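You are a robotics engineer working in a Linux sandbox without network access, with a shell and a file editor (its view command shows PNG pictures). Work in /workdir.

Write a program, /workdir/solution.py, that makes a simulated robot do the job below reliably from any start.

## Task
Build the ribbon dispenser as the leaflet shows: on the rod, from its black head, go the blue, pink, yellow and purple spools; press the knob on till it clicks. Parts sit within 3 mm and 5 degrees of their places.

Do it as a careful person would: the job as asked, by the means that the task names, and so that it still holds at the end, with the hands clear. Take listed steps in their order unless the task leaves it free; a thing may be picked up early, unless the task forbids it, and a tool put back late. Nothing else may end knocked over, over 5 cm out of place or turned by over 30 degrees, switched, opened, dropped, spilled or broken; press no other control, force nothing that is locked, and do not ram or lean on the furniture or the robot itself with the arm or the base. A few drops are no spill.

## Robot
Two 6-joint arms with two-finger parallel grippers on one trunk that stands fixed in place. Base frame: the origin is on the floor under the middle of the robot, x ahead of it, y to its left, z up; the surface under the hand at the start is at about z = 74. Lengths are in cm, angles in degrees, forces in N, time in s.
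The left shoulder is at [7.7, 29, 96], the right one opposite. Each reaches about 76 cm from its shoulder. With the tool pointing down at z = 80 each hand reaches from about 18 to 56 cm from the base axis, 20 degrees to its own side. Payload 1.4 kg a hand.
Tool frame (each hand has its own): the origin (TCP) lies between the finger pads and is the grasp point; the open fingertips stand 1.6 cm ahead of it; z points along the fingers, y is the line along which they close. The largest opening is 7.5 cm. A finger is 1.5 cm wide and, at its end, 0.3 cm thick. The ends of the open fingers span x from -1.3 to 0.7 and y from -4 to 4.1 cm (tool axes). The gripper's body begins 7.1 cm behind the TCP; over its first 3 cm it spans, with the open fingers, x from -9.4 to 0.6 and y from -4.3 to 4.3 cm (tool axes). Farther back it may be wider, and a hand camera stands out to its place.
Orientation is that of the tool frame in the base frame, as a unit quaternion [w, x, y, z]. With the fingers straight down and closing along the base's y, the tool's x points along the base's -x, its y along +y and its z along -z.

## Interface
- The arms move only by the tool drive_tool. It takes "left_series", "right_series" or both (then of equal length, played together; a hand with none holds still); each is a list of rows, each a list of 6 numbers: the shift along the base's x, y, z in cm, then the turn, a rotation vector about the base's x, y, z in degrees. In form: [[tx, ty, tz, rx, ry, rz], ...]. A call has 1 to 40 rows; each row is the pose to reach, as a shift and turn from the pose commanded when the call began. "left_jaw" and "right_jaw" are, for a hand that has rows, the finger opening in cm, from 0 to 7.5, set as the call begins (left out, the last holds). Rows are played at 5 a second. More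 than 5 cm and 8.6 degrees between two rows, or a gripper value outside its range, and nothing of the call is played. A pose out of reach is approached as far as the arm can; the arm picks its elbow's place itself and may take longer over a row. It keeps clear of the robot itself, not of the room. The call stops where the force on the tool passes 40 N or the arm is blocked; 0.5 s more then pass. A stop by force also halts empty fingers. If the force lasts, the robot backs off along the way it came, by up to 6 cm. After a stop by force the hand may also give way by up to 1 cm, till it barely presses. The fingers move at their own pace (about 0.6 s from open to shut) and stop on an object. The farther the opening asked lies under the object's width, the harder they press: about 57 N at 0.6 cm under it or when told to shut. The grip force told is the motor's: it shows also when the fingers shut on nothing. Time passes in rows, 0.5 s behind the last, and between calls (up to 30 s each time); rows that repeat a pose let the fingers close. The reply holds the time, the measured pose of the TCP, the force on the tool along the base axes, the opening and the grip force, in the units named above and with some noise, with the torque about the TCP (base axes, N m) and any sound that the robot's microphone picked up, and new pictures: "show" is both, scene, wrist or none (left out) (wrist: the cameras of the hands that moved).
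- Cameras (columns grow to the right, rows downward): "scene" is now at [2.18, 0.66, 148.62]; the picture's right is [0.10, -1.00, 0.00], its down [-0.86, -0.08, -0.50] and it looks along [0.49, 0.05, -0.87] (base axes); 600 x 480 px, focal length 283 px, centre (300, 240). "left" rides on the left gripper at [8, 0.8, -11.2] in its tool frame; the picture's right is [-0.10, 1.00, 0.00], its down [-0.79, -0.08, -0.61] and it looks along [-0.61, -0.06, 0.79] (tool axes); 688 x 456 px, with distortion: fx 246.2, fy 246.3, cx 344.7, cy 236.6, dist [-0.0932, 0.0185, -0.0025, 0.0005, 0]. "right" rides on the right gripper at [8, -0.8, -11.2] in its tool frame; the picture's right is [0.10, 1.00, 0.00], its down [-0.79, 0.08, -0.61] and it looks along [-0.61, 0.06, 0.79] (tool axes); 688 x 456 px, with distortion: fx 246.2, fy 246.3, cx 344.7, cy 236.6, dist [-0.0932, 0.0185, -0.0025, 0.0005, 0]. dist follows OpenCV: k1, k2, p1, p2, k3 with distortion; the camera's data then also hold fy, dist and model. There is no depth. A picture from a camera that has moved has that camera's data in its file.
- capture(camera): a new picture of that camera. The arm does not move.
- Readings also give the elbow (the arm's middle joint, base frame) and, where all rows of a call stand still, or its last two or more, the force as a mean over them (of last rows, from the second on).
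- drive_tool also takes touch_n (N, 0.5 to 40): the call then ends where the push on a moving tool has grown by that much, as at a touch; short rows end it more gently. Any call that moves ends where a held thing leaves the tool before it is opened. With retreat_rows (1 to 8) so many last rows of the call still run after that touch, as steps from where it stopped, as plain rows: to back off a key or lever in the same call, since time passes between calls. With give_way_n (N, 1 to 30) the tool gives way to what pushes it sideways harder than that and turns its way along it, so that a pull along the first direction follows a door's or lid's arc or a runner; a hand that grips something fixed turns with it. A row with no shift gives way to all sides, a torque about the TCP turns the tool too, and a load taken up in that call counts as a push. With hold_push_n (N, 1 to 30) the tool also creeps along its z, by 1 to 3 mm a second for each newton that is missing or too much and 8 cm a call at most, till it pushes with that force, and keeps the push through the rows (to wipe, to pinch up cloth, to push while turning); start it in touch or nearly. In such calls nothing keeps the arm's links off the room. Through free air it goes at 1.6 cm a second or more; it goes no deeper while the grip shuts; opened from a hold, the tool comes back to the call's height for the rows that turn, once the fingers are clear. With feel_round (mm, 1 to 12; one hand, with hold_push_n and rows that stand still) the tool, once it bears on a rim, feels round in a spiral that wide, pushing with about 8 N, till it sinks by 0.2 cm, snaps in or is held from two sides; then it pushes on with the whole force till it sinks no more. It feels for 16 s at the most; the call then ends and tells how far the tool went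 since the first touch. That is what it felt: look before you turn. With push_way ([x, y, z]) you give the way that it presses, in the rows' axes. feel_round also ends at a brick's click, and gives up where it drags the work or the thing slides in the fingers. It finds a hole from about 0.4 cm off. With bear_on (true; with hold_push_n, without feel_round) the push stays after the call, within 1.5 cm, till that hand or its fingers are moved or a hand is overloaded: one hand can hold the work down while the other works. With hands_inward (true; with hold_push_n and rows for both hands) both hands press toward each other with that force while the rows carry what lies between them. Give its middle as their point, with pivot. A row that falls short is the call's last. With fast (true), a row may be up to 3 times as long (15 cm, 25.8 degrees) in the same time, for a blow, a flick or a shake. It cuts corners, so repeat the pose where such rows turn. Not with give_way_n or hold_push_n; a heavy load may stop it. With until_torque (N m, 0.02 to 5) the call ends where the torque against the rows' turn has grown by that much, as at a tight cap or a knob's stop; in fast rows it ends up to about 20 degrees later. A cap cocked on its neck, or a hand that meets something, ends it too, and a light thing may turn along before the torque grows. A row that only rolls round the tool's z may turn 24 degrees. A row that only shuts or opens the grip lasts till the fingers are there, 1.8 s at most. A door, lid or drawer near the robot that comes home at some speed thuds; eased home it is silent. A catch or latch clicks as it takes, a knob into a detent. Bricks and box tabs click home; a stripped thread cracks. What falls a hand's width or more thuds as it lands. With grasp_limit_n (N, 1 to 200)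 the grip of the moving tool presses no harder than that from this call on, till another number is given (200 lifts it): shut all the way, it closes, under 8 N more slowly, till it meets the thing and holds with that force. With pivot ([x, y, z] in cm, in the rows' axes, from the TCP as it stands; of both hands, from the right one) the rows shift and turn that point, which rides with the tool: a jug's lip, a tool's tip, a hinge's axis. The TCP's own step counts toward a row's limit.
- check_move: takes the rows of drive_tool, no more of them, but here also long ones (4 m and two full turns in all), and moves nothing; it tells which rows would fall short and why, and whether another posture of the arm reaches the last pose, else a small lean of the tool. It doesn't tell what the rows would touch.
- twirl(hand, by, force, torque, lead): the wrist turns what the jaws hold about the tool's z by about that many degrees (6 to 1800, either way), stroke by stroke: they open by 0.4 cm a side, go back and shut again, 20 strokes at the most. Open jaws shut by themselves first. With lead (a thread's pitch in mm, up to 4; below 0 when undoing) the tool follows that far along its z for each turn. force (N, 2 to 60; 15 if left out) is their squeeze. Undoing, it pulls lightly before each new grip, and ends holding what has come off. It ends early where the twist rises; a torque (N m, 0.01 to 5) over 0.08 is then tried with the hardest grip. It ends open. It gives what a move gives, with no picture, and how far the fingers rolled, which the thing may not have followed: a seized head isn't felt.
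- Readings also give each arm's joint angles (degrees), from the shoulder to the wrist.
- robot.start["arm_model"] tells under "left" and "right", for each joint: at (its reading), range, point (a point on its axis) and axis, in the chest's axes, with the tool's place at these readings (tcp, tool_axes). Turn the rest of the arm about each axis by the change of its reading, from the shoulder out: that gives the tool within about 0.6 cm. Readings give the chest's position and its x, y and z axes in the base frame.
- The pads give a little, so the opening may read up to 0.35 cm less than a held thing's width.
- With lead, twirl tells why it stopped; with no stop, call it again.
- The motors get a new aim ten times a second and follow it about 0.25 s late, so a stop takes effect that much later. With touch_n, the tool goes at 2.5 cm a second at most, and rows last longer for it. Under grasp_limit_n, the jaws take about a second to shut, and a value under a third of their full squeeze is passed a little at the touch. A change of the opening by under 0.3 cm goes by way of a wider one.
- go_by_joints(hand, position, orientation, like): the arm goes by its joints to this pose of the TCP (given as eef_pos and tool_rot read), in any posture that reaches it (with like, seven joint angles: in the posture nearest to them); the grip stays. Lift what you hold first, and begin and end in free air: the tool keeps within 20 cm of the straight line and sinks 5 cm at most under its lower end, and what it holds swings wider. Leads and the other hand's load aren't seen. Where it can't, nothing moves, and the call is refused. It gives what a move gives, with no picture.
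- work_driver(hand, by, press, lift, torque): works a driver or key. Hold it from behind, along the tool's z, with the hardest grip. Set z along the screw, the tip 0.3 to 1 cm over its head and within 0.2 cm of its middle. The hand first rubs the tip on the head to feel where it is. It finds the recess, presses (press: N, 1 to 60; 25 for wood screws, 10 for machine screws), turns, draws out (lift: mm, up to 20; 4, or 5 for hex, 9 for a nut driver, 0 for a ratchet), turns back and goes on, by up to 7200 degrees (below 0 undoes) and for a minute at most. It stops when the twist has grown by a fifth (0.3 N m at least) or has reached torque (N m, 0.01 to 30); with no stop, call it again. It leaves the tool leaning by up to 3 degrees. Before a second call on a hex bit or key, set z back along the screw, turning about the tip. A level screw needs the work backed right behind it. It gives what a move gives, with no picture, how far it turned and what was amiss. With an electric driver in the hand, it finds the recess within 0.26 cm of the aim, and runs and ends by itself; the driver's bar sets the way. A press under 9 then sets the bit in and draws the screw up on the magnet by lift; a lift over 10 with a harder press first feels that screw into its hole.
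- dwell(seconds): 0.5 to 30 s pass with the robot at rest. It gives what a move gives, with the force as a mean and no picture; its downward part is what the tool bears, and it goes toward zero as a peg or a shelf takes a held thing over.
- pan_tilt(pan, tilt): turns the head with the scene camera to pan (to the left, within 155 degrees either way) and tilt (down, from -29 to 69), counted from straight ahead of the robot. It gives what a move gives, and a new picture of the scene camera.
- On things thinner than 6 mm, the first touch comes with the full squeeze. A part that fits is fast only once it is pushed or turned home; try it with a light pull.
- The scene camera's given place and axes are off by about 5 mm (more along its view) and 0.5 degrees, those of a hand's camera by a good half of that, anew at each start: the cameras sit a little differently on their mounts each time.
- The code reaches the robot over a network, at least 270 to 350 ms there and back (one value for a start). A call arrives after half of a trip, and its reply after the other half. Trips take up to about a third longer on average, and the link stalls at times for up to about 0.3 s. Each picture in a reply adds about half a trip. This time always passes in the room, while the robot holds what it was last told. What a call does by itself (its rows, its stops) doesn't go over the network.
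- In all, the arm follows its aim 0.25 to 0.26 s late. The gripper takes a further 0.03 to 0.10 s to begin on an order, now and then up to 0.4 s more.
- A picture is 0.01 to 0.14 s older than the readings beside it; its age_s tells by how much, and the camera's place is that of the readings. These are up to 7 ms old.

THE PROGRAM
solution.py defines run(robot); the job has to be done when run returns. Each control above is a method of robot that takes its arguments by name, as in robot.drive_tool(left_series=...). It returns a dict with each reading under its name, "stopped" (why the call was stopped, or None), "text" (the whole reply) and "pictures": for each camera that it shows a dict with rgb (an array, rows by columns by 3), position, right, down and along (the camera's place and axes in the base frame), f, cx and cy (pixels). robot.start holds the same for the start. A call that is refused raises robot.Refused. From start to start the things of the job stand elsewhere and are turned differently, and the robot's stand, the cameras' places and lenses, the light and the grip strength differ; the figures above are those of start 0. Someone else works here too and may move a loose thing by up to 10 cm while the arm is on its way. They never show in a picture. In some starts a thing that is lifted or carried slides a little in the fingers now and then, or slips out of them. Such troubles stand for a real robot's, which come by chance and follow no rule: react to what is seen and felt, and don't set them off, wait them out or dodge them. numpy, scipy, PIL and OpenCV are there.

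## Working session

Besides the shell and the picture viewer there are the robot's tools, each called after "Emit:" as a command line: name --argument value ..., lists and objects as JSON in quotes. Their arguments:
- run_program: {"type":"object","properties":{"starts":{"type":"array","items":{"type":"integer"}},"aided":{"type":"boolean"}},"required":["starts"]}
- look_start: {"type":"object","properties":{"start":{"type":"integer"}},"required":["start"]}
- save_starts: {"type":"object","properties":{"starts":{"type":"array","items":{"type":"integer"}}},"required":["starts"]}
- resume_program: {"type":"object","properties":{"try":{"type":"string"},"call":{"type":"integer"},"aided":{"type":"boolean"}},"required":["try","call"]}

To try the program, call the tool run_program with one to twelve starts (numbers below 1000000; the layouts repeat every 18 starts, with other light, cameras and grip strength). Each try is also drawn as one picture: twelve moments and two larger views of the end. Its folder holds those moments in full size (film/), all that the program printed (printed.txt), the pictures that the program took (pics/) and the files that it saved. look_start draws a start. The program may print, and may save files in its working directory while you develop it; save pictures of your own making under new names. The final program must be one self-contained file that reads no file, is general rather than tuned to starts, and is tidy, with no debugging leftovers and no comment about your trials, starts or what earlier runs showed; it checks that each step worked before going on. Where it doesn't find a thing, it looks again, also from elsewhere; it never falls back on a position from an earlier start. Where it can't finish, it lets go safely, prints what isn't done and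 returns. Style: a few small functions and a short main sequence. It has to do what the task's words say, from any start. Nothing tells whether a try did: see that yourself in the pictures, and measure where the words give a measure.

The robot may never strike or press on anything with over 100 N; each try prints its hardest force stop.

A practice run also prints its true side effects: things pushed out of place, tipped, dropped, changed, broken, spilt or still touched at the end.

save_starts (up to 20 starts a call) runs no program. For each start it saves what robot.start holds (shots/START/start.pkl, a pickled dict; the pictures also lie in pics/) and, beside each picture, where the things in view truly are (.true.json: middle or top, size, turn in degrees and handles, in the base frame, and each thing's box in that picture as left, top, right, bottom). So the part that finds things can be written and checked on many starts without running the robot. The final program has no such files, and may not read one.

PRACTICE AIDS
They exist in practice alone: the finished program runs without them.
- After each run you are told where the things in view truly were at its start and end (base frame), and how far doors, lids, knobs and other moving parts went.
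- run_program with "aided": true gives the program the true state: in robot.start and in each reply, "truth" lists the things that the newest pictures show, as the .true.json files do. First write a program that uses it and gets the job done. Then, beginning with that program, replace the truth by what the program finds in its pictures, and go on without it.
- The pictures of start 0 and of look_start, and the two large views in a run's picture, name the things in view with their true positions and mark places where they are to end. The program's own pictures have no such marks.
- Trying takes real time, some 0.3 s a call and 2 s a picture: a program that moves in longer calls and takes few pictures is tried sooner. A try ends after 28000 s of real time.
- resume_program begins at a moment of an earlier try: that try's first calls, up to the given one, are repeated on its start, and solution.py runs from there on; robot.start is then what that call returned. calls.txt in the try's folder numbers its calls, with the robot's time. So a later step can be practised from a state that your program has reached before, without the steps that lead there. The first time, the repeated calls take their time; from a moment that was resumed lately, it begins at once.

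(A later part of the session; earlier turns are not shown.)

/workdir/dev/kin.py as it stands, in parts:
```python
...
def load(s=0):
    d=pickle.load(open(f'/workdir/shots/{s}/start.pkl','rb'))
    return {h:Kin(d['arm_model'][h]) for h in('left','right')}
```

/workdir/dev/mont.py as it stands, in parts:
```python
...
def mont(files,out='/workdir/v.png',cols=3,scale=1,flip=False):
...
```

```bash
cd /workdir; cat src/e_arm.py src/f_job.py
```

```text
class Trouble(Exception):
    """A step went wrong and may be tried again."""


STICTION = np.array([0.2, 0.35, -0.45, 0.5, 0.5, 0.5])  # how far each joint may rest off its command
DOWN = turn(0, 180)


class Arm:
    """One arm. It takes true poses, and learns from its camera how they differ from its readings."""

    def __init__(self, job, side):
        start, scene = job.robot.start, job.scene
        self.job, self.side, self.sign = job, side, 1 if side == "left" else -1
        self.chain = Chain(start["arm_model"][side], pose_of(start["chest position"], start["chest axes"]))
        self.aim = self.pose_in(start)
        mount = inv(self.aim) @ camera_pose(start["pictures"][side])
        self.reading = scene.add("reading", None, self.aim)
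        self.tool = scene.add(side + " hand", self.reading, np.eye(4), palm_shape(mount), (0.7, 2.5))
        self.camera = scene.add("camera", self.tool, mount, doubt=(0.22, 0.3))
        self.fingers = [scene.add("finger", self.tool, np.eye(4), finger_shape(s)) for s in (1, -1)]
        self.held, self.lessons, self.weights, self.leftover = None, [], np.zeros(21), np.zeros(6)
        self.width = self.force = None
        self.read(start)

    def pose_in(self, reply):
        w, *xyz = reply[self.side + "_tool_rot"]
        return pose_of(reply[self.side + "_eef_pos"], Rotation.from_quat([*xyz, w]).as_matrix().T)

    def read(self, reply):
        before, self.reading.local = self.reading.local, self.pose_in(reply)
        self.tool.local = inv(self.reading.local) @ moved(self.reading.local, self.error(self.reading.local))
        way = between(before, self.reading.local)
        way = min(norm(way[:3]) + 0.3 * norm(way[3:]), 15)
        self.job.scene.loosen(self.tool, (0.04 + 0.02 * way, 0.15 + 0.05 * way))
        self.width = reply[self.side + "_width"]
        self.force = np.array(reply.get(self.side + "_mean force", reply[self.side + "_ft_force"]))
        for finger, side in zip(self.fingers, (1, -1)):
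            finger.local = shift(y=side * self.width / 2)

    def causes(self, reading):
        """How joint offsets, sag, and offsets at the tool and at the shoulder would displace the tool."""
        slopes = self.chain.slopes(self.chain.nearest(reading))
        lever = reading[:3, :3] @ (-4.4, 0, -11)
        load = (np.degrees(slopes[2]) + np.cross(slopes[3:].T, lever)[:, 2]) * (0, 0.03, 0.03, 0.07, 0.07, 0)
        at_tool = np.vstack([reading[:3, :3], np.zeros((3, 3))])
        return np.hstack([1.5 * slopes, slopes * load, 0.4 * at_tool, np.diag([0.9, 0.9, 0.5, 0.3, 0.3, 0.3])])

    def error(self, reading):
        return self.causes(reading) @ self.weights + self.leftover

    def learn(self):
        """Takes in where the last picture has shown the tool to be."""
        causes, error = self.causes(self.reading.pose), between(self.reading.pose, self.tool.pose)
        self.lessons = [old for old in self.lessons if norm(old[0] - causes) > 0.4] + [(causes, error)]
        noise = np.array([0.1, 0.1, 0.1, 0.25, 0.25, 0.25])
        rows = np.vstack([c / noise[:, None] for c, _ in self.lessons])
        wanted = np.hstack([e / noise for _, e in self.lessons])
        self.weights = np.linalg.solve(rows.T @ rows + np.eye(rows.shape[1]), rows.T @ wanted)
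        self.leftover = error - causes @ self.weights

    def command(self, pose):
        """The reading at which the tool truly has this pose."""
        return moved(pose, -self.error(moved(pose, -self.error(pose))))

    def reach(self, pose):
        """Degrees left to the nearest joint limit."""
        margin = self.chain.solve(pose)[1]
        return self.chain.solve(moved(pose, -self.error(pose)))[1] if abs(margin) < 15 else margin

    def play(self, commands, jaw=None, **options):
        """Drives through the commands, and tells whether something has stopped the arm."""
        if jaw is not None:
            options[self.side + "_jaw"] = float(np.clip(jaw, 0, 7.5))
        for first in range(0, len(commands), 40):
            chunk = commands[first:first + 40]
            options[self.side + "_series"] = [between(self.aim, command).tolist() for command in chunk]
            stopped = self.job.call("drive_tool", **options)["stopped"]
            self.aim = self.reading.pose if stopped or "hold_push_n" in options else chunk[-1]
            self.check_hold()
            if stopped:
                return True
        return False

    def check_hold(self):
        if self.held and self.width < self.held.pinched - 0.45:
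            part = self.let_go()
            self.job.lose(part)
            raise Trouble(f"the {part.name} slipped out of the fingers")

    def let_go(self, parent=None, doubt=(0.1, 1.5)):
        part, self.held = self.held, None
        self.job.scene.put(part, parent or self.job.board, part.pose, doubt)
        return part

    def line(self, goal, pace):
        """Commands along the straight way to the goal, so many cm apart."""
        way = between(self.aim, self.command(goal))
        count = int(max(norm(way[:3]), norm(way[3:]) / 2.7) / pace) + 1
        return [moved(self.aim, way * (k + 1) / count) for k in range(count)]

    def quiver(self, commands, sizes):
        """Shakes the commands by about the joints' stiction, so that the joints come to the middle of it."""
        shake = self.chain.slopes(self.chain.nearest(commands[-1])) @ STICTION
        return [moved(command, shake * size * (-1) ** k) for k, (command, size) in enumerate(zip(commands, sizes))]

    def move(self, goal, pace=1.0, exact=False, jaw=None):
        commands = self.line(goal, pace)
        if exact:
            commands += self.quiver(commands[-1:] * 10, np.r_[np.linspace(1.7, 0.5, 9), 0])
        if self.play(commands + commands[-1:], jaw):
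            raise Trouble(f"the {self.side} arm was stopped")

    def grip(self, jaw, **options):
        self.play([self.aim] * 3, jaw, **options)

    def travel(self, goal, jaw=None, ignore=()):
        """Goes to the goal by the lowest way that is clear."""
        width = max(self.width, jaw or 0)
        ends = [self.job.room(self, pose, width, ignore) for pose in (self.tool.pose, goal)]
        needed, ways = min(2.5, *ends) - 0.3, []
        lowest = min(self.tool.place[2], goal[2, 3])
        for height in np.arange(lowest, max(lowest + 1, self.job.board.place[2] + 24), 2.5):
            commands = self.way_over(goal, height)
            errors = np.linspace(self.error(self.aim), self.error(commands[-1]), len(commands))
            room = min(self.job.room(self, moved(c, e), width, ignore) for c, e in zip(commands, errors))
            ways.append((room, commands))
            if room >= needed:
                break
        commands = max(ways, key=lambda way: way[0])[1]
        if self.play(commands + commands[-1:], jaw):
            raise Trouble(f"the {self.side} arm was stopped")
        off = between(self.aim, self.reading.pose)
        if norm(off[:3]) > 0.6 or norm(off[3:]) > 1.8:
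            self.aim = self.reading.pose

    def way_over(self, goal, height):
        """Commands that go up to the height, across by the joints, and down to the goal."""
        def column(pose):
            rise = max(height - pose[2, 3], 0)
            return [self.chain.nearest(shift(z=z) @ pose) for z in np.linspace(0, rise, int(rise / 1.5) + 2)]

        stops, commands = column(self.aim) + column(self.command(goal))[::-1], []
        for a, b in zip(stops, stops[1:]):
            speeds = [self.chain.slopes(joints) @ (b - a) for joints in (a, (a + b) / 2, b)]
            count = int(max(max(norm(s[:3]) / 2.2, norm(s[3:]) / 6.5) for s in speeds) + 0.99)
            commands += [self.chain.pose(joints) for joints in np.linspace(a, b, count + 1)[1:]]
        return commands or [self.aim]

    def park(self):
        """Takes the hand to its own side, out of the scene camera's view of the board."""
        goal = shift(*self.chain.points[0][:2] + (19, 13 * self.sign), self.chain.points[1][2]) @ turn(y=-10) @ DOWN
        if norm(self.tool.place - goal[:3, 3]) > 4:
            self.travel(goal)


def camera_pose(data):
    return pose_of(data["position"], [data["right"], data["down"], data["along"]])
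# ---------------------------------------------------------------- knowing where things are

def spins(degrees):
    return [turn(z=z) for z in np.arange(0, 360, degrees)]


ROUND = spins(7.5)
HALF_TURN = spins(180)
NOWHERE = shift(z=-1000)
RESTING = ((0.4, 0.4, 0.05), (1, 1, 4))  # the doubt about a thing that lies on a level surface


class Job:
    """The robot, and what it knows of the kit."""

    def __init__(self, robot):
        self.robot, self.scene, self.sounds, self.pictures = robot, Scene(), [], {}
        self.floor = self.scene.add("floor", None, np.eye(4))
        self.head = self.scene.add("head", None, np.eye(4))
        self.camera = self.scene.add("camera", self.head, np.eye(4), doubt=((0.3, 0.3, 0.7), 0.4))
        self.board = self.scene.add("board", self.floor, NOWHERE, board_shape())
        self.around = self.scene.add("surroundings", self.board, np.eye(4), surroundings_shape())
        self.base = self.scene.add("base", self.floor, NOWHERE, base_shape())
        flat, on_side = np.eye(4), turn(90)
        self.uprights = [self.part("upright", upright_shape(), HALF_TURN, [on_side, flat]) for _ in HOLDER_YS]
        either_face = ROUND + [turn(180) @ spin for spin in ROUND]
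        self.spools = [self.part(c + " spool", spool_shape(c), either_face, [flat, on_side]) for c in COLOURS]
        self.rod = self.part("rod", rod_shape(), ROUND, [turn(93.5)])
        self.knob = self.part("knob", knob_shape(), ROUND, [flat, turn(180), on_side])
        either_face = HALF_TURN + [turn(180) @ spin for spin in HALF_TURN]
        self.handle = self.part("handle", handle_shape(), either_face, [flat, turn(y=90)])
        self.parts = [*self.uprights, *self.spools, self.rod, self.knob, self.handle]
        self.arms = self.left, self.right = Arm(self, "left"), Arm(self, "right")

    def part(self, name, shape, twins, rests):
        """A loose part, with the turns that leave it looking the same and the ways in which it can lie."""
        part = self.scene.add(name, self.floor, NOWHERE, shape)
        part.twins, part.rests = twins, rests
        return part

    def call(self, control, **arguments):
        reply = getattr(self.robot, control)(**arguments)
        self.sounds += [line for line in reply["text"].splitlines() if "sound" in line or "heard" in line]
        if "left_eef_pos" in reply:
            for arm in self.arms:
                arm.read(reply)
        return reply

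    def other(self, arm):
        return self.right if arm is self.left else self.left

    def lose(self, part):
        self.scene.put(part, self.floor, NOWHERE, (0, 0))

    def is_lost(self, part):
        return part.parent is self.floor

    def look(self, arm, *unsure):
        """Takes a picture with the hand's camera and fits the model to it."""
        picture = Picture(self.call("capture", camera=arm.side)["pictures"][arm.side])
        self.pictures[arm.camera] = picture
        self.scene.loosen(self.base, ((0.02, 0.02, 0), (0, 0, 0.1)))
        for part in self.parts:
            self.scene.loosen(part, (0.01, 0.15))
        self.scene.fit(arm.camera, picture, [arm.tool, *unsure])
        for each in self.arms:
            each.leftover += between(each.reading.pose, each.tool.pose) - each.error(each.reading.pose)
        arm.learn()

    def overview(self, pan=None, tilt=58):
        """Takes a picture with the scene camera, the hands out of its way."""
        for arm in self.arms:
            arm.park()
        pan = np.degrees(np.arctan2(*self.board.place[1::-1])) if pan is None else pan
        data = self.call("pan_tilt", pan=float(pan), tilt=tilt)["pictures"]["scene"]
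        self.head.local, self.pictures[self.camera] = camera_pose(data), Picture(data)
        self.scene.loosen(self.camera, (0.1, 0.1))

    def room(self, arm, pose, width, ignore=()):
        """The hand's least distance from other things, as a multiple of what its errors call for."""
        pieces = [(arm.tool, pose)] + [(f, pose @ shift(y=s * width / 2)) for f, s in zip(arm.fingers, (1, -1))]
        if arm.held and arm.held not in ignore:
            pieces.append((arm.held, pose @ arm.held.local))
        skin, least = np.vstack([apply(at, piece.skin) for piece, at in pieces]), 4.0
        for thing in self.scene.frames:
            if thing.shape and thing not in ignore and not thing.rides_on(arm.tool):
                care = 2 if thing.rides_on(self.other(arm).tool) else 1
                least = min(least, gap(thing, thing.pose, skin, pose) / care)
                points = apply(thing.pose, thing.skin)
                points = points[((points > skin.min(0) - 2) & (points < skin.max(0) + 2)).all(1)]
                if len(points):
                    least = min(least, *(gap(piece, at, points, pose) / care for piece, at in pieces))
        return least


def gap(thing, pose, points, tool):
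    """The points' least distance from a thing; one unit is 1.5 mm at the TCP and more away from it."""
    own = apply(inv(pose), points)
    near = ((own > thing.skin.min(0) - 3) & (own < thing.skin.max(0) + 3)).all(1)
    if not near.any():
        return np.inf
    distance = np.min([solid.distance(own[near]) for solid in thing.shape], 0)
    return (distance / (0.12 + 0.035 * norm(points[near] - tool[:3, 3], axis=1))).min()


def plan_view(job, camera, plane, size, cell):
    """The camera's last picture as laid on a plane: colours, and the place of each cell."""
    ticks = [np.arange(-half, half + cell / 2, cell) for half in size]
    places = apply(plane, np.stack([*np.meshgrid(*ticks, indexing="ij"), np.zeros(list(map(len, ticks)))], -1))
    seen = apply(inv(camera.pose), places)
    flat, picture = seen[..., :2] / np.maximum(seen[..., 2:], 0.1), job.pictures[camera]
    return np.where(picture.inside(flat)[..., None], picture.sample(np.clip(flat, -3, 3)), np.nan), places


def likeness(colours, paint, cast_by=0):
    """How much each colour looks like the paint, from 0 to 1."""
    tint = np.log(PAINT[paint]) @ TINT
    off = np.log(colours + 2) @ TINT - cast_by - tint
    return np.nan_to_num(np.exp(-0.5 * (off[..., 0] / 0.35) ** 2
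                                - 0.5 * (norm(off[..., 1:], axis=-1) / (0.1 + 0.22 * norm(tint[1:]))) ** 2))


def find_board(job):
    """Looks for a wooden oblong of the board's size on the table."""
    for pan, tilt in ((0, 58), (25, 55), (-25, 55), (0, 42)):
        job.overview(pan, tilt)
        guesses = []
        for yaw in range(-45, 46, 3):
            colours, places = plan_view(job, job.camera, shift(45, 0, 74 + BOARD_THICK) @ turn(z=yaw), (45, 80), 0.5)
            wood = (likeness(colours, "board") > 0.3).astype(np.float32)
            inner, outer = (cv2.boxFilter(wood, -1, (137 + rim, 43 + rim), normalize=False) for rim in (0, 12))
            score = 2 * inner - outer
            guesses.append((score.max(), shift(*places.reshape(-1, 3)[score.argmax()]) @ turn(z=yaw)))
        job.scene.put(job.board, job.floor, max(guesses, key=lambda g: g[0])[1], ((1.5, 1.5, 0), (0, 0, 3)))
        job.scene.fit(job.camera, job.pictures[job.camera], [job.board, job.camera])
        if job.board.match > 0.4:
            return
        job.lose(job.board)
    raise Trouble("the board was not found")


def base_guesses(job, camera):
    """Places on the board with two dark slots, as far apart as the base's."""
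    slots = np.zeros((27, 81), np.float32)
    for column in (9, 71):
        slots[:, column - 8:column + 9], slots[:, column - 2:column + 3] = 1 / 12, -1 / 5
    guesses = []
    for yaw in range(-88, 90, 4):
        colours, places = plan_view(job, camera, job.board.pose @ shift(z=BASE_TOP) @ turn(z=yaw), (32, 32), 0.2)
        light = np.nan_to_num(np.log(colours.mean(-1) + 2), nan=5).astype(np.float32)
        score = np.minimum(*(cv2.filter2D(light, -1, slots * half) for half in (np.arange(81) < 40, np.arange(81) > 40)))
        score *= cv2.blur((likeness(colours, "beech") > 0.2).astype(np.float32), (85, 43)) > 0.8
        guesses.append((score.max(), pose_of(places.reshape(-1, 3)[score.argmax()] - BASE_TOP * Z,
                                             (job.board.pose @ turn(z=yaw))[:3, :3].T)))
    return [pose for _, pose in sorted(guesses, key=lambda g: -g[0])[:4]]


def blobs(job, camera, part):
    """The middles of the patches of the part's colour, on and round the board, that no other thing explains."""
    colours, places = plan_view(job, camera, job.board.pose @ shift(-7, 0, 1), (21, 46), 0.2)
    wood = np.log(colours[likeness(colours, "board") > 0.3] + 2)
    cast_by = (np.median(wood, 0) - np.log(PAINT["board"])) @ TINT if len(wood) else 0
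    paint = part.shape[0].paint
    rivals = [likeness(colours, other, cast_by) for other in PAINT if other not in (paint, "pit", "finger")]
    mask = likeness(colours, paint, cast_by) > np.maximum(np.max(rivals, 0), 0.1)
    others = [f for f in job.scene.frames if f not in (part, job.board, job.around, job.base)]
    mask[mask] = np.isinf(cast(others, camera.place, places[mask] - camera.place)[0])
    count, labels = cv2.connectedComponents(cv2.morphologyEx(mask.astype(np.uint8), cv2.MORPH_OPEN, np.ones((4, 4))))
    sides = np.sort(np.ptp(part.shape[0].skin, axis=0))
    patches = sorted((places[labels == k] for k in range(1, count)),
                     key=lambda patch: abs(np.log(len(patch) * 0.04 / (sides[1] * sides[2] * 1.2))))
    return [patch.mean(0) for patch in patches[:3]]


def rested(job, part, pose):
    """The pose raised or lowered till the part rests on what is under it."""
    points = apply(pose, part.skin)
    above = points.mean(0) + 1000 * Z
    far = cast([job.around, job.board, job.base], above, points - above)[0]
    return shift(z=((far - 1) * (points[:, 2] - above[2])).max(initial=-5)) @ pose


def part_guesses(job, camera, part):
    """Poses that the part may have: in the board's holders, or lying where its colour shows."""
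    guesses = []
    if part in job.uprights:
        taken = [other.place for other in job.uprights if other is not part]
        guesses = [pose for pose in (job.board.pose @ shift(HOLDER_X, y, 0.2) for y in HOLDER_YS)
                   if norm(taken - pose[:3, 3]) > 2]
    if part is job.rod:
        guesses = [job.board.pose @ shift(-5.9, 29.5, 2.0) @ turn(90)]
    middle = shift(*-part.shape[0].skin.mean(0))
    for place, rest in itertools.product(blobs(job, camera, part), part.rests):
        yaws = [np.eye(4)] if len(part.twins) > 4 and abs(rest[2, 2]) > 0.9 else spins(15)
        guesses += [rested(job, part, shift(*place) @ yaw @ rest @ middle) for yaw in yaws]
    return guesses


def spot(job, camera, part):
    """Looks for the part in the camera's last picture, and tells whether it is there."""
    scene, picture, before = job.scene, job.pictures[camera], (part.parent, part.pose)
    job.lose(part)
    guesses = base_guesses(job, camera) if part is job.base else part_guesses(job, camera, part)
    for keep, doubt in ((6, RESTING), (1, RESTING)):
        scored = []
        for pose in guesses:
            scene.put(part, job.board, pose, doubt, shift(*apply(pose, part.skin.mean(0))))
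            scored.append((scene.try_out(part, camera, picture), part.pose))
        guesses = [pose for _, pose in sorted(scored, key=lambda s: -s[0])[:keep]]
    if guesses:
        scene.put(part, job.board, guesses[0], RESTING, shift(*apply(guesses[0], part.skin.mean(0))))
        if scene.try_out(part, camera, picture) > 0:
            return True
    scene.put(part, *before, RESTING)
    return False


def survey(job):
    """Finds the board and all that lies on it, and lets each hand see how its readings are off."""
    find_board(job)
    for thing in [job.base, *job.parts]:
        spot(job, job.camera, thing)
    job.scene.fit(job.camera, job.pictures[job.camera])
    for arm in job.arms:
        for y, yaw in ((20, 0), (8, 50)):
            watch(job, arm, apply(job.board.pose, (0, y * arm.sign, 0)), -yaw * arm.sign, 50, 27)
            job.look(arm)
            job.scene.fit(arm.camera, job.pictures[arm.camera], [job.base, *job.parts])
        arm.park()


# ---------------------------------------------------------------- choosing poses

def best_pose(job, arm, options, width, ignore=(), sweep=(np.eye(4),)):
    """Of the (cost, pose, ...) options, the best that the arm reaches with room to spare; None if there is none."""
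    reached = []
    for cost, pose, *rest in options:
        margin = min(arm.reach(move @ pose) for move in sweep) if pose[2, 2] < -0.3 else -1
        if margin > 1:
            reached.append((cost + 3 * np.exp(-margin / 4), pose, *rest))
    best = None
    for cost, pose, *rest in sorted(reached, key=lambda option: option[0]):
        if best and cost >= best[0]:
            break
        room = min(job.room(arm, move @ pose, width, ignore) for move in sweep)
        cost += 6 * np.exp(-1.5 * room)
        if room > 0.2 and (not best or cost < best[0]):
            best = (cost, pose, *rest)
    return best


def watch(job, arm, place, yaw, dip, distance):
    """Takes the hand's camera to where it sees the place, about from that way and that far."""
    options = []
    for turned, dipped, farther in itertools.product(range(-45, 46, 15), (-10, 0, 10, 20), (0, 3, 6, 10, 16)):
        view = turn(z=yaw + turned) @ turn(y=90 + dip + dipped) @ turn(z=90)
        camera = shift(*place) @ view @ shift(z=-distance - farther) @ turn(-14)
        options.append((abs(turned) / 30 + abs(dipped) / 25 + farther / 6, camera @ inv(arm.camera.local)))
    best = best_pose(job, arm, options, 7.5, sweep=(np.eye(4), shift(z=-1)))
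    if not best:
        raise Trouble(f"the {arm.side} hand has no place to look from")
    arm.travel(best[1], jaw=7.5)
```

```bash
cd /workdir; cat dev/lib.py dev/dbg.py dev/mont.py solution.py; cat /tmp/a.py
```

```text
import glob,os,sys,pickle
os.environ.setdefault('OPENBLAS_NUM_THREADS','1')
sys.path.insert(0,'/workdir/dev')
for _f in sorted(glob.glob('/workdir/src/[a-z]_*.py')):
    exec(compile(open(_f).read(),_f,'exec'))
from mont import mont
np.set_printoptions(precision=2,suppress=True,linewidth=200)
def overlay(frames,camera,data,k=2,flip=True,gamma=.7):
    pic=Picture(data);e=Edges(frames,camera,pic,5)
    im=cv2.resize((255*(data['rgb']/255.)**gamma).astype('uint8'),None,fx=k,fy=k,interpolation=cv2.INTER_CUBIC)
    o,t=e.nearest(np.zeros(len(e.flat)),.8)
    for p,tt in zip(pic.pixels(e.flat),t):
        u,v=np.round((p+.5)*k-.5).astype(int);im[v:v+1+(k>1),u:u+1+(k>1)]=(0,255,0) if tt>.3 else (255,0,255)
    return np.ascontiguousarray(im[::-1,::-1]) if flip else im
def readpose(d,h):
    T=shift(*d[h+'_eef_pos']);T[:3,:3]=Rotation.from_quat(d[h+'_tool_rot'],scalar_first=True).as_matrix();return T
def campose(c):
    T=shift(*c['position']);T[:3,:3]=Rotation.from_matrix(np.array([c['right'],c['down'],c['along']]).T).as_matrix();return T
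"""dev hooks: logging, overlays, checkpoints"""
import lib,time,copy
from lib import *
ST={'n':0,'t':0,'cpu':time.process_time()}
_call=Job.call
def call(self,control,**a):
    r=_call(self,control,**a);ST['n']+=1;ST['t']=r.get('time',ST['t'])
    if r.get('truth'):ST['truth']=r['truth']
    if r.get('pictures'):ST['pic']=r['pictures']
    extra=[l for l in r['text'].splitlines() if not l.startswith(('left','right','time','chest','head','pictures','truth'))]
    if extra:print(f"  [{ST['n']}]",control,str(extra)[:260])
    return r
Job.call=call
def snap(job,name):
    r,job.robot=job.robot,None;p,job.pictures=job.pictures,{}
    pickle.dump((job,ST['n']),open(name,'wb'));job.robot=r;job.pictures=p
def lite(job):
    return [(job.scene.frames.index(f.parent) if f.parent else None,f.local.copy()) for f in job.scene.frames],job.scene.spread.astype('float32')
def save(job,cam,data,tag):
    im=overlay(job.scene.frames,cam,data,flip=tag!='scene')
    cv2.imwrite(f"o{ST['n']:04d}_{tag}.jpg",im[...,::-1],[cv2.IMWRITE_JPEG_QUALITY,88,cv2.IMWRITE_JPEG_SAMPLING_FACTOR,cv2.IMWRITE_JPEG_SAMPLING_FACTOR_444])
_look=Job.look
def look(self,arm,*u):
    before=arm.tool.pose;st=lite(self)
    try:_look(self,arm,*u)
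    finally:
        save(self,arm.camera,ST['pic'][arm.side],arm.side)
        pickle.dump((st,lite(self)[0],arm.side,[self.scene.frames.index(f) for f in u],ST['pic'][arm.side],ST.get('truth')),open(f"l{ST['n']:04d}.pkl",'wb'))
        print(f"  [{ST['n']}] look {arm.side[0]}",between(before,arm.tool.pose),' '.join(f'{f.name[:4]} {f.shown:.0f}/{f.match:.2f}' for f in [self.board,self.base,*u]))
Job.look=look
def rel(job,f,ref=None):
    T=inv((ref or job.base).pose)@f.pose;return np.r_[T[:3,3],rotvec(T)]
def resume(robot,path):
    job,ST['n']=pickle.load(open(path,'rb'));job.robot=robot
    return job
import sys
from PIL import Image, ImageDraw
def mont(files,out='/workdir/v.png',cols=3,scale=1,flip=False):
    ims=[Image.open(f).convert('RGB') if isinstance(f,str) else Image.fromarray(f) for f in files]
    w=int(max(i.width for i in ims)*scale);h=int(max(i.height for i in ims)*scale)
    cols=min(cols,len(ims))
    W=Image.new('RGB',(w*cols,h*((len(ims)+cols-1)//cols)))
    for k,i in enumerate(ims):
        if flip:i=i.rotate(180)
        i=i.resize((int(i.width*scale),int(i.height*scale)),Image.LANCZOS)
        if isinstance(files[k],str): ImageDraw.Draw(i).text((3,3),files[k].split('/')[-1],fill=(255,255,0))
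        W.paste(i,((k%cols)*w,(k//cols)*h))
    W.save(out)
if __name__=='__main__':
    mont(sys.argv[3:],cols=int(sys.argv[1]),scale=float(sys.argv[2]))
import sys; sys.path.insert(0,'/workdir/dev')
from dbg import *
def run(robot):
    job=Job(robot)
    survey(job)
    print(job.board.place,rotvec(job.board.pose),time.process_time())
    for f in [job.base]+job.parts:print(f.name,rel(job,f,job.board))
    snap(job,'survey.pkl')
import sys; sys.path.insert(0,'/workdir/dev')
from dbg import *
class R:pass
out=[]
for s in (5,14,11,3):
    r=R();r.start=pickle.load(open(f'/workdir/shots/{s}/start.pkl','rb'));r.pan_tilt=lambda **k:r.start
    job=Job(r);Arm.park=lambda s:None
    t=time.time();find_board(job);print(s,job.board.place,rotvec(job.board.pose),job.board.match,time.time()-t)
    for f in [job.base]+job.parts:
        t=time.time();ok=spot(job,job.camera,f);f.t=time.time()-t
    job.scene.fit(job.camera, job.pictures[job.camera])
    for f in [job.base]+job.parts:print(' ',f.name,rel(job,f,job.board),'%.0f %.2f %.1fs'%(f.shown,f.match,f.t))
    out.append(overlay(job.scene.frames,job.camera,r.start['pictures']['scene'],3,False)[450:1000,400:1400])
mont(out,cols=2)
```

View /workdir/start0/pics/000_scene.png

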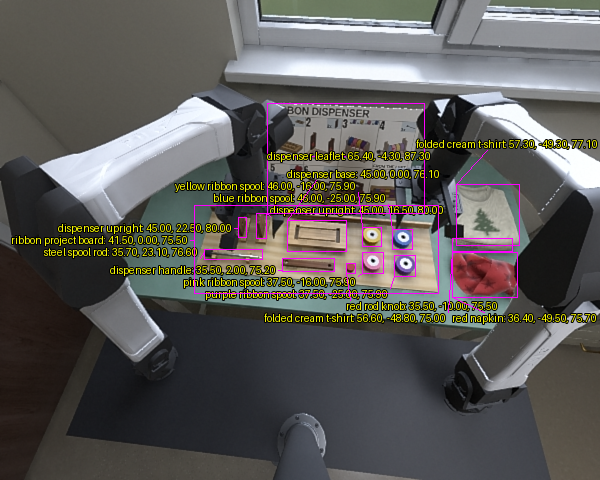

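```bash
cd /workdir; ls runs/*/ start0/pics shots/0 shots/0/pics; head -40 truth_all.txt
```

```text
runs/002_start5/:
pics

runs/003_start0/:
calls.txt
film
film.png
log.pkl
pics
printed.txt
solution.py

runs/004_start6/:
calls.txt
film
film.png
log.pkl
pics
printed.txt
solution.py

runs/005_start0/:
calls.txt
film
film.png
pics
printed.txt
solution.py

shots/0:
pics
start.pkl

shots/0/pics:
000_left.json
000_left.png
000_left.true.json
000_right.json
000_right.png
000_right.true.json
000_scene.json
000_scene.png
000_scene.true.json

start0/pics:
000_left.json
000_left.png
000_right.json
000_right.png
000_scene.json
000_scene.png
--- 0 [-0.02, -0.0, 96.0] [30.68, 13.14, 99.77] [36.94, -20.96, 96.99] [5.6, 60.2] [  2.18   0.66 148.62] 282.6 (480, 600, 3) 246.2 (456, 688, 3)
   dispenser upright [45.0, 16.5, 80.0] [1.0, 5.0, 10.4] -90.0 0
   dispenser upright [45.0, 22.5, 80.0] [1.0, 5.0, 10.4] -90.0 0
   blue ribbon spool [46.0, -25.0, 75.9] [5.2, 5.2, 2.6] -90.0 0
   pink ribbon spool [37.5, -16.0, 75.9] [5.2, 5.2, 2.6] -90.0 0
   yellow ribbon spool [46.0, -16.0, 75.9] [5.2, 5.2, 2.6] -90.0 0
   purple ribbon spool [37.5, -25.0, 75.9] [5.2, 5.2, 2.6] -90.0 0
   steel spool rod [35.7, 23.1, 76.6] [2.4, 2.4, 16.3] 0.0 90
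   dispenser handle [35.5, 2.0, 75.2] [14.8, 2.0, 1.2] -90.0 0
   red rod knob [35.5, -10.0, 75.5] [2.4, 2.4, 1.8] -90.0 0
   ribbon project board [41.5, 0.0, 75.5] [68.0, 21.0, 3.0] -90.0 0
   dispenser base [45.0, 0.0, 76.1] [17.0, 8.4, 3.0] -90.0 0
   dispenser leaflet [65.4, -4.3, 87.3] [42.0, 19.3, 26.5] -89.0 0
   red napkin [36.4, -49.5, 75.7] None None None
   folded cream t-shirt [57.3, -49.3, 77.1] [18.9, 22.9, 2.1] -89.0 0
   folded cream t-shirt [56.6, -48.8, 75.0] [18.9, 22.9, 2.1] -91.0 0
--- 1 [-0.01, -0.01, 96.01] [29.12, 41.67, 96.79] [34.79, -24.73, 96.97] [-9.4, 62.0] [  1.91  -1.07 148.41] 230.5 (480, 600, 3) 246.2 (456, 688, 3)
   dispenser upright [55.0, 6.5, 80.0] [1.0, 5.0, 10.4] -90.0 0
   dispenser upright [55.0, 12.5, 80.0] [1.0, 5.0, 10.4] -90.0 0
   blue ribbon spool [56.0, -35.0, 75.9] [5.2, 5.2, 2.6] -90.0 0
   pink ribbon spool [47.5, -26.0, 75.9] [5.2, 5.2, 2.6] -90.0 0
   yellow ribbon spool [56.0, -26.0, 75.9] [5.2, 5.2, 2.6] -90.0 0
   purple ribbon spool [47.5, -35.0, 75.9] [5.2, 5.2, 2.6] -90.0 0
   steel spool rod [45.7, 13.1, 76.6] [2.4, 2.4, 16.3] 0.0 90
   dispenser handle [45.5, -8.0, 75.2] [14.8, 2.0, 1.2] -90.0 0
   red rod knob [45.5, -20.0, 75.5] [2.4, 2.4, 1.8] -90.0 0
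   dispenser base [55.0, -10.0, 76.1] [17.0, 8.4, 3.0] -90.0 0
   ribbon project board [51.5, -10.0, 75.5] [68.0, 21.0, 3.0] -90.0 0
   red napkin [46.4, -59.5, 75.7] None None None
   dispenser leaflet [74.7, -13.8, 87.3] [42.0, 19.3, 26.5] -93.0 0
--- 2 [-0.01, 0.02, 95.99] [29.41, 41.14, 100.24] [31.78, -23.23, 101.13] [-17.4, 54.9] [  2.49  -2.22 149.29] 268.2 (480, 600, 3) 246.2 (456, 688, 3)
   dispenser upright [50.0, 6.5, 80.0] [1.0, 5.0, 10.4] -90.0 0
   dispenser upright [50.0, 12.5, 80.0] [1.0, 5.0, 10.4] -90.0 0
   blue ribbon spool [51.0, -35.0, 75.9] [5.2, 5.2, 2.6] -90.0 0
   pink ribbon spool [42.5, -26.0, 75.9] [5.2, 5.2, 2.6] -90.0 0
   yellow ribbon spool [51.0, -26.0, 75.9] [5.2, 5.2, 2.6] -90.0 0
   purple ribbon spool [42.5, -35.0, 75.9] [5.2, 5.2, 2.6] -90.0 0
   steel spool rod [40.7, 13.1, 76.6] [2.4, 2.4, 16.3] 0.0 90
   dispenser handle [40.5, -8.0, 75.2] [14.8, 2.0, 1.2] -90.0 0
   red rod knob [40.5, -20.0, 75.5] [2.4, 2.4, 1.8] -90.0 0
```

Emit:
run_program --starts '[0,1]'

```text
start 0: the program ran to its end; ended at 50 s after 13 calls; force stops 0; side effects: none; picture: runs/006_start0/film.png
truly, at the start (base frame, cm): dispenser upright middle [45.0, 16.5, 80.0], turned -90.0 degrees; dispenser upright middle [45.0, 22.5, 80.0], turned -90.0 degrees; blue ribbon spool middle [46.0, -25.0, 75.9], turned -90.0 degrees; pink ribbon spool middle [37.5, -16.0, 75.9], turned -90.0 degrees; yellow ribbon spool middle [46.0, -16.0, 75.9], turned -90.0 degrees; purple ribbon spool middle [37.5, -25.0, 75.9], turned -90.0 degrees; steel spool rod middle [35.7, 23.1, 76.6], turned 0.0 degrees; dispenser handle middle [35.5, 2.0, 75.2], turned -90.0 degrees; red rod knob middle [35.5, -10.0, 75.5], turned -90.0 degrees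; ribbon project board middle [41.5, 0.0, 75.5], turned -90.0 degrees; dispenser base middle [45.0, 0.0, 76.1], turned -90.0 degrees; dispenser leaflet middle [65.4, -4.3, 87.3], turned -89.0 degrees; red napkin middle [36.4, -49.5, 75.7], its own corners [[42.9, -39.8, 74.5], [38.7, -46.4, 74.0], [28.7, -59.0, 74.1], [40.9, -48.3, 77.8]], 28% lying open; folded cream t-shirt middle [57.3, -49.3, 77.1], turned -89.0 degrees; folded cream t-shirt middle [56.6, -48.8, 75.0], turned -91.0 degrees
truly, at the end (base frame, cm): dispenser upright middle [45.0, 16.5, 80.0], turned -90.0 degrees; dispenser upright middle [45.0, 22.5, 80.0], turned -90.0 degrees; blue ribbon spool middle [46.0, -25.0, 75.9], turned -90.0 degrees; pink ribbon spool middle [37.5, -16.0, 75.9], turned -90.0 degrees; yellow ribbon spool middle [46.0, -16.0, 75.9], turned -90.0 degrees; purple ribbon spool middle [37.5, -25.0, 75.9], turned -90.0 degrees; steel spool rod middle [35.7, 23.1, 76.6], turned 0.0 degrees; dispenser handle middle [35.5, 2.0, 75.2], turned -90.0 degrees; red rod knob middle [35.5, -10.0, 75.5], turned -90.0 degrees; red napkin middle [36.4, -49.5, 75.7], its own corners [[42.9, -39.8, 74.5], [38.7, -46.4, 74.0], [28.7, -59.0, 74.1], [40.9, -48.3, 77.8]], 28% lying open; folded cream t-shirt middle [57.3, -49.3, 77.1], turned -89.0 degrees; folded cream t-shirt middle [56.6, -48.8, 75.0], turned -91.0 degrees
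  [5] capture ['taken']
  [5] look l [ 0.36 -0.22  0.26  0.65 -1.79  1.3 ] boar 278/0.72 base 342/0.83
  [7] capture ['taken']
  [7] look l [-0.23  0.27 -0.02  0.74  0.39  0.38] boar 240/0.68 base 218/0.80
  [10] capture ['taken']
  [10] look r [ 0.41 -0.06  0.19  0.97  0.58 -1.51] boar 291/0.68 base 329/0.77
  [12] capture ['taken']
  [12] look r [-0.1  -0.31 -0.03 -0.51  0.28 -0.26] boar 196/0.73 base 213/0.78
[41.7  -0.21 74.6 ] [ 0.   -0.   -0.17] 14.650820292
base [ 3.52 -0.07 -0.01 -0.02 -0.19 -0.  ]
upright [ 3.61 22.57  0.21  0.05  0.26  0.27]
upright [ 3.43 16.57  0.27  0.53  0.51 -0.74]
blue spool [  4.43 -25.08   1.36   0.09  -0.14   0.07]
pink spool [ -4.06 -25.08   1.33   0.11   0.29   0.04]
yellow spool [  2.86 -16.59   2.61  19.08 116.99 117.49]
purple spool [  -41.7      0.09 -1074.6     -0.      -0.       0.17]
rod [-5.76 29.53  1.94 89.46 -0.26 -0.26]
knob [-6.29 -9.99  1.21 75.32 57.4  58.09]
handle [-6.   -3.39  0.53  0.    2.36  0.06]

start 1: the program ran to its end; ended at 52 s after 13 calls; force stops 0; side effects: none; picture: runs/006_start1/film.png
truly, at the start (base frame, cm): dispenser upright middle [55.0, 6.5, 80.0], turned -90.0 degrees; dispenser upright middle [55.0, 12.5, 80.0], turned -90.0 degrees; blue ribbon spool middle [56.0, -35.0, 75.9], turned -90.0 degrees; pink ribbon spool middle [47.5, -26.0, 75.9], turned -90.0 degrees; yellow ribbon spool middle [56.0, -26.0, 75.9], turned -90.0 degrees; purple ribbon spool middle [47.5, -35.0, 75.9], turned -90.0 degrees; steel spool rod middle [45.7, 13.1, 76.6], turned 0.0 degrees; dispenser handle middle [45.5, -8.0, 75.2], turned -90.0 degrees; red rod knob middle [45.5, -20.0, 75.5], turned -90.0 degrees; dispenser base middle [55.0, -10.0, 76.1], turned -90.0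 degrees; ribbon project board middle [51.5, -10.0, 75.5], turned -90.0 degrees; red napkin middle [46.4, -59.5, 75.7], its own corners [[52.9, -49.8, 74.5], [48.7, -56.4, 74.0], [38.7, -69.0, 74.1], [50.9, -58.3, 77.8]], 28% lying open; dispenser leaflet middle [74.7, -13.8, 87.3], turned -93.0 degrees
truly, at the end (base frame, cm): dispenser upright middle [55.0, 6.5, 80.0], turned -90.0 degrees; dispenser upright middle [55.0, 12.5, 80.0], turned -90.0 degrees; blue ribbon spool middle [56.0, -35.0, 75.9], turned -90.0 degrees; pink ribbon spool middle [47.5, -26.0, 75.9], turned -90.0 degrees; yellow ribbon spool middle [56.0, -26.0, 75.9], turned -90.0 degrees; purple ribbon spool middle [47.5, -35.0, 75.9], turned -90.0 degrees; steel spool rod middle [45.7, 13.1, 76.6], turned 0.0 degrees; dispenser handle middle [45.5, -8.0, 75.2], turned -90.0 degrees; red rod knob middle [45.5, -20.0, 75.5], turned -90.0 degrees; red napkin middle [46.4, -59.5, 75.7], its own corners [[52.9, -49.8, 74.5], [48.7, -56.4, 74.0], [38.7, -69.0, 74.1], [50.9, -58.3, 77.8]], 28% lying open
  [5] capture ['taken']
  [5] look l [ 0.02 -0.05  0.45 -2.43 -1.7   2.51] boar 283/0.71 base 332/0.81
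  [7] capture ['taken']
  [7] look l [-0.02  0.09 -0.18  0.66  0.39  0.09] boar 236/0.72 base 230/0.78
  [10] capture ['taken']
  [10] look r [ 0.2   0.13  0.43 -0.09 -1.61 -0.81] boar 291/0.72 base 327/0.79
  [12] capture ['taken']
  [12] look r [ 0.01 -0.29 -0.03 -0.61  0.04 -0.14] boar 194/0.76 base 213/0.79
[51.78 -9.9  74.6 ] [-0.    0.    0.05] 15.979853733
base [ 3.51 -0.06 -0.   -0.   -0.21 -0.02]
upright [ 3.49 16.52  0.3   0.13  0.1  -0.77]
upright [ 3.62 22.49  0.22 -0.34  0.32 -0.07]
blue spool [  4.45 -25.06   1.35   0.08  -0.24  -0.04]
pink spool [ -4.07 -16.08   1.36  -0.3    0.44  -0.06]
yellow spool [  4.45 -16.08   1.34  -0.25  -0.01  -0.02]
purple spool [ -4.06 -25.06   1.32   0.24   0.38  -0.02]
rod [-5.75 29.51  1.95 89.87 -0.28 -0.27]
knob [  -4.67  -42.      0.59   18.1  -117.9  -117.85]
handle [  1.7  -43.48   0.41 -92.82  50.66  92.21]
```

```bash
cd /workdir; ls runs/006_start0 runs/006_start0/pics; cat runs/006_start0/calls.txt | cut -c1-200; python dev/mont.py 2 0.6 runs/006_start0/o*.jpg
```

```text
runs/006_start0:
calls.txt
film
film.png
l0005.pkl
l0007.pkl
l0010.pkl
l0012.pkl
o0005_left.jpg
o0007_left.jpg
o0010_right.jpg
o0012_right.jpg
pics
printed.txt
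solution.py
survey.pkl

runs/006_start0/pics:
000_left.json
000_left.png
000_right.json
000_right.png
000_scene.json
000_scene.png
004_scene.json
004_scene.png
007_left.json
007_left.png
009_left.json
009_left.png
013_right.json
013_right.png
016_right.json
016_right.png
1 4.4 s drive_tool
2 8.3 s drive_tool
3 9.6 s pan_tilt
4 25.5 s drive_tool
5 25.8 s capture
6 29.5 s drive_tool
7 29.8 s capture
8 35.6 s drive_tool
9 39.8 s drive_tool
10 40.1 s capture
11 43.6 s drive_tool
12 43.9 s capture
13 49.8 s drive_tool
```

View /workdir/v.png

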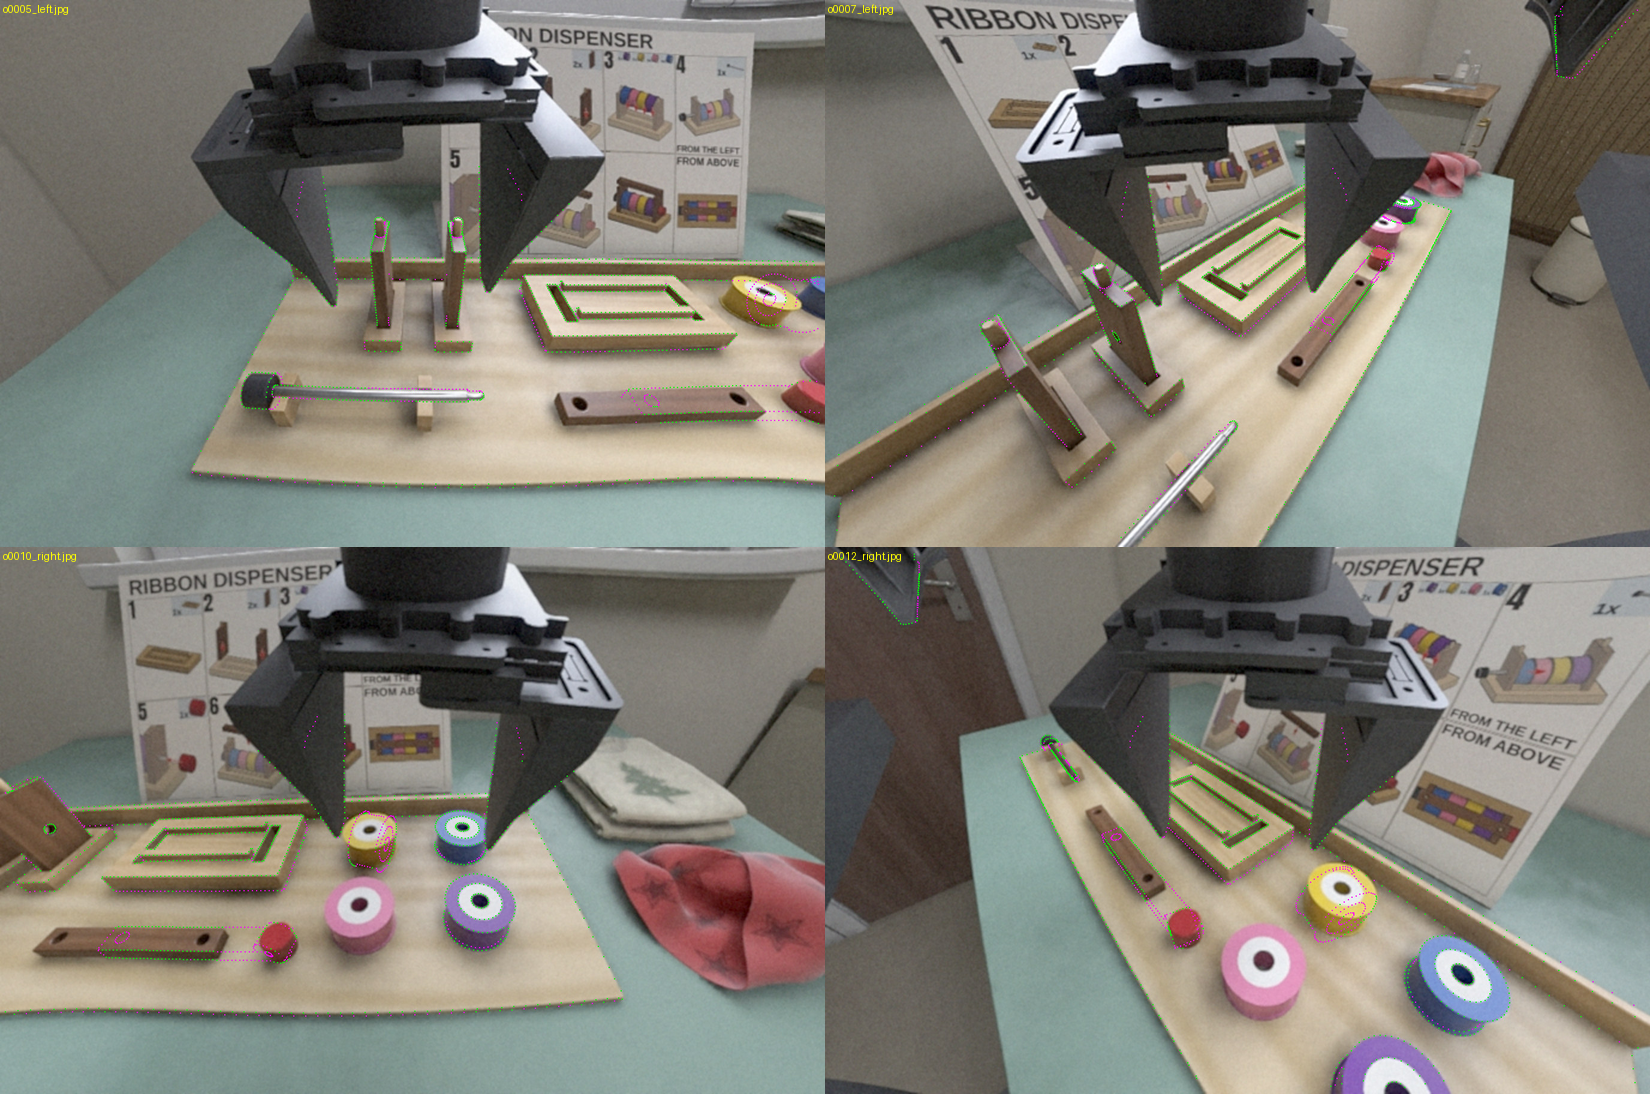

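View /workdir/runs/006_start0/film.png

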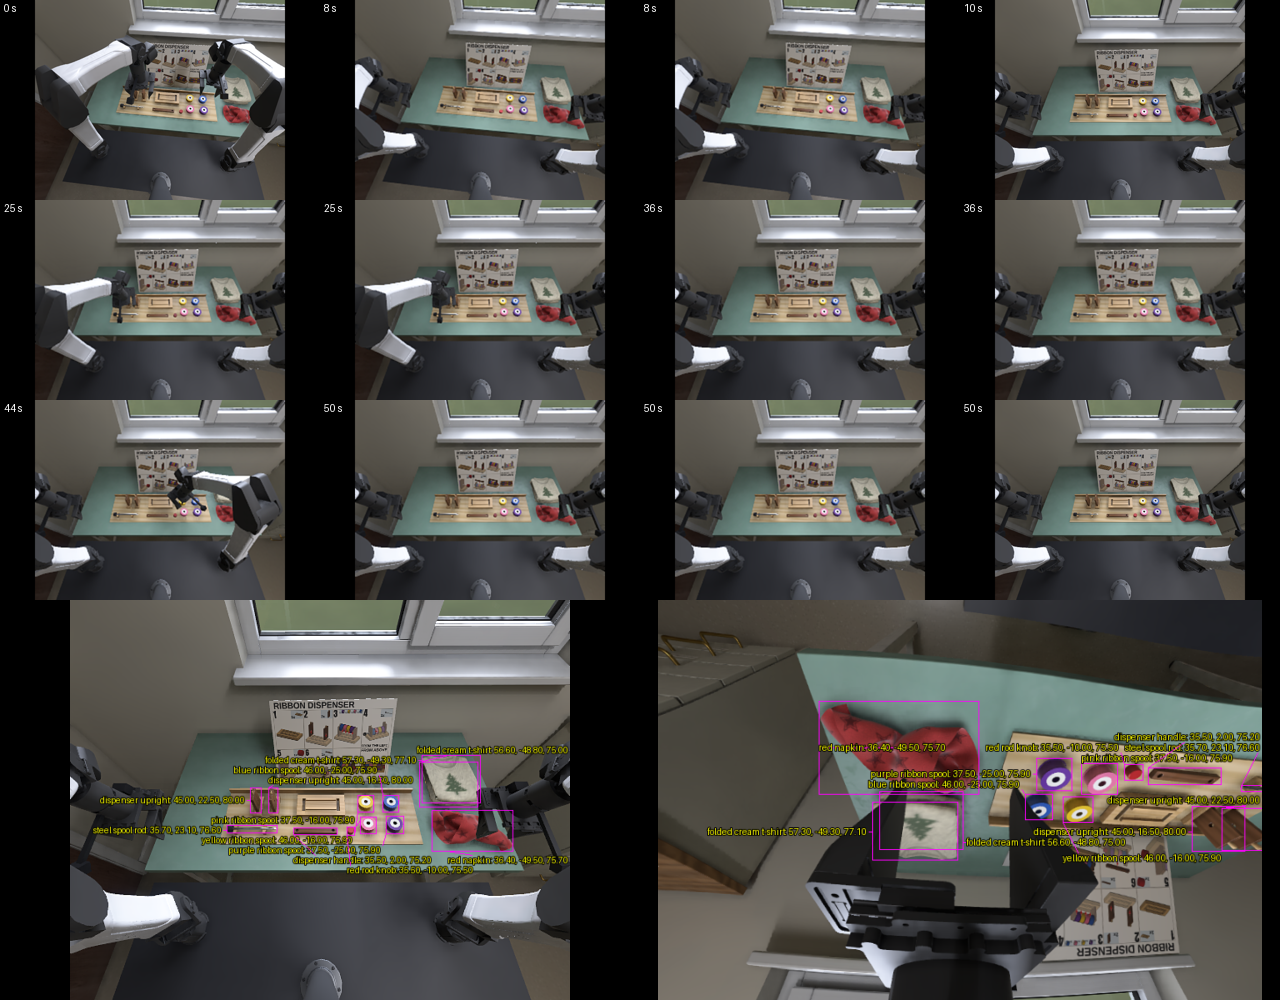

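```bash
cd /workdir; cat > /tmp/b.py <<'E'
import sys; sys.path.insert(0,'/workdir/dev')
from lib import *
out=[]
for s in range(18):
    st=pickle.load(open(f'/workdir/shots/{s}/start.pkl','rb'))
    out.append(np.ascontiguousarray(st['pictures']['scene']['rgb'][130:330,120:540]))
mont(out,cols=3,scale=1.2)
E
python /tmp/b.py
```

```text
(no output)
```

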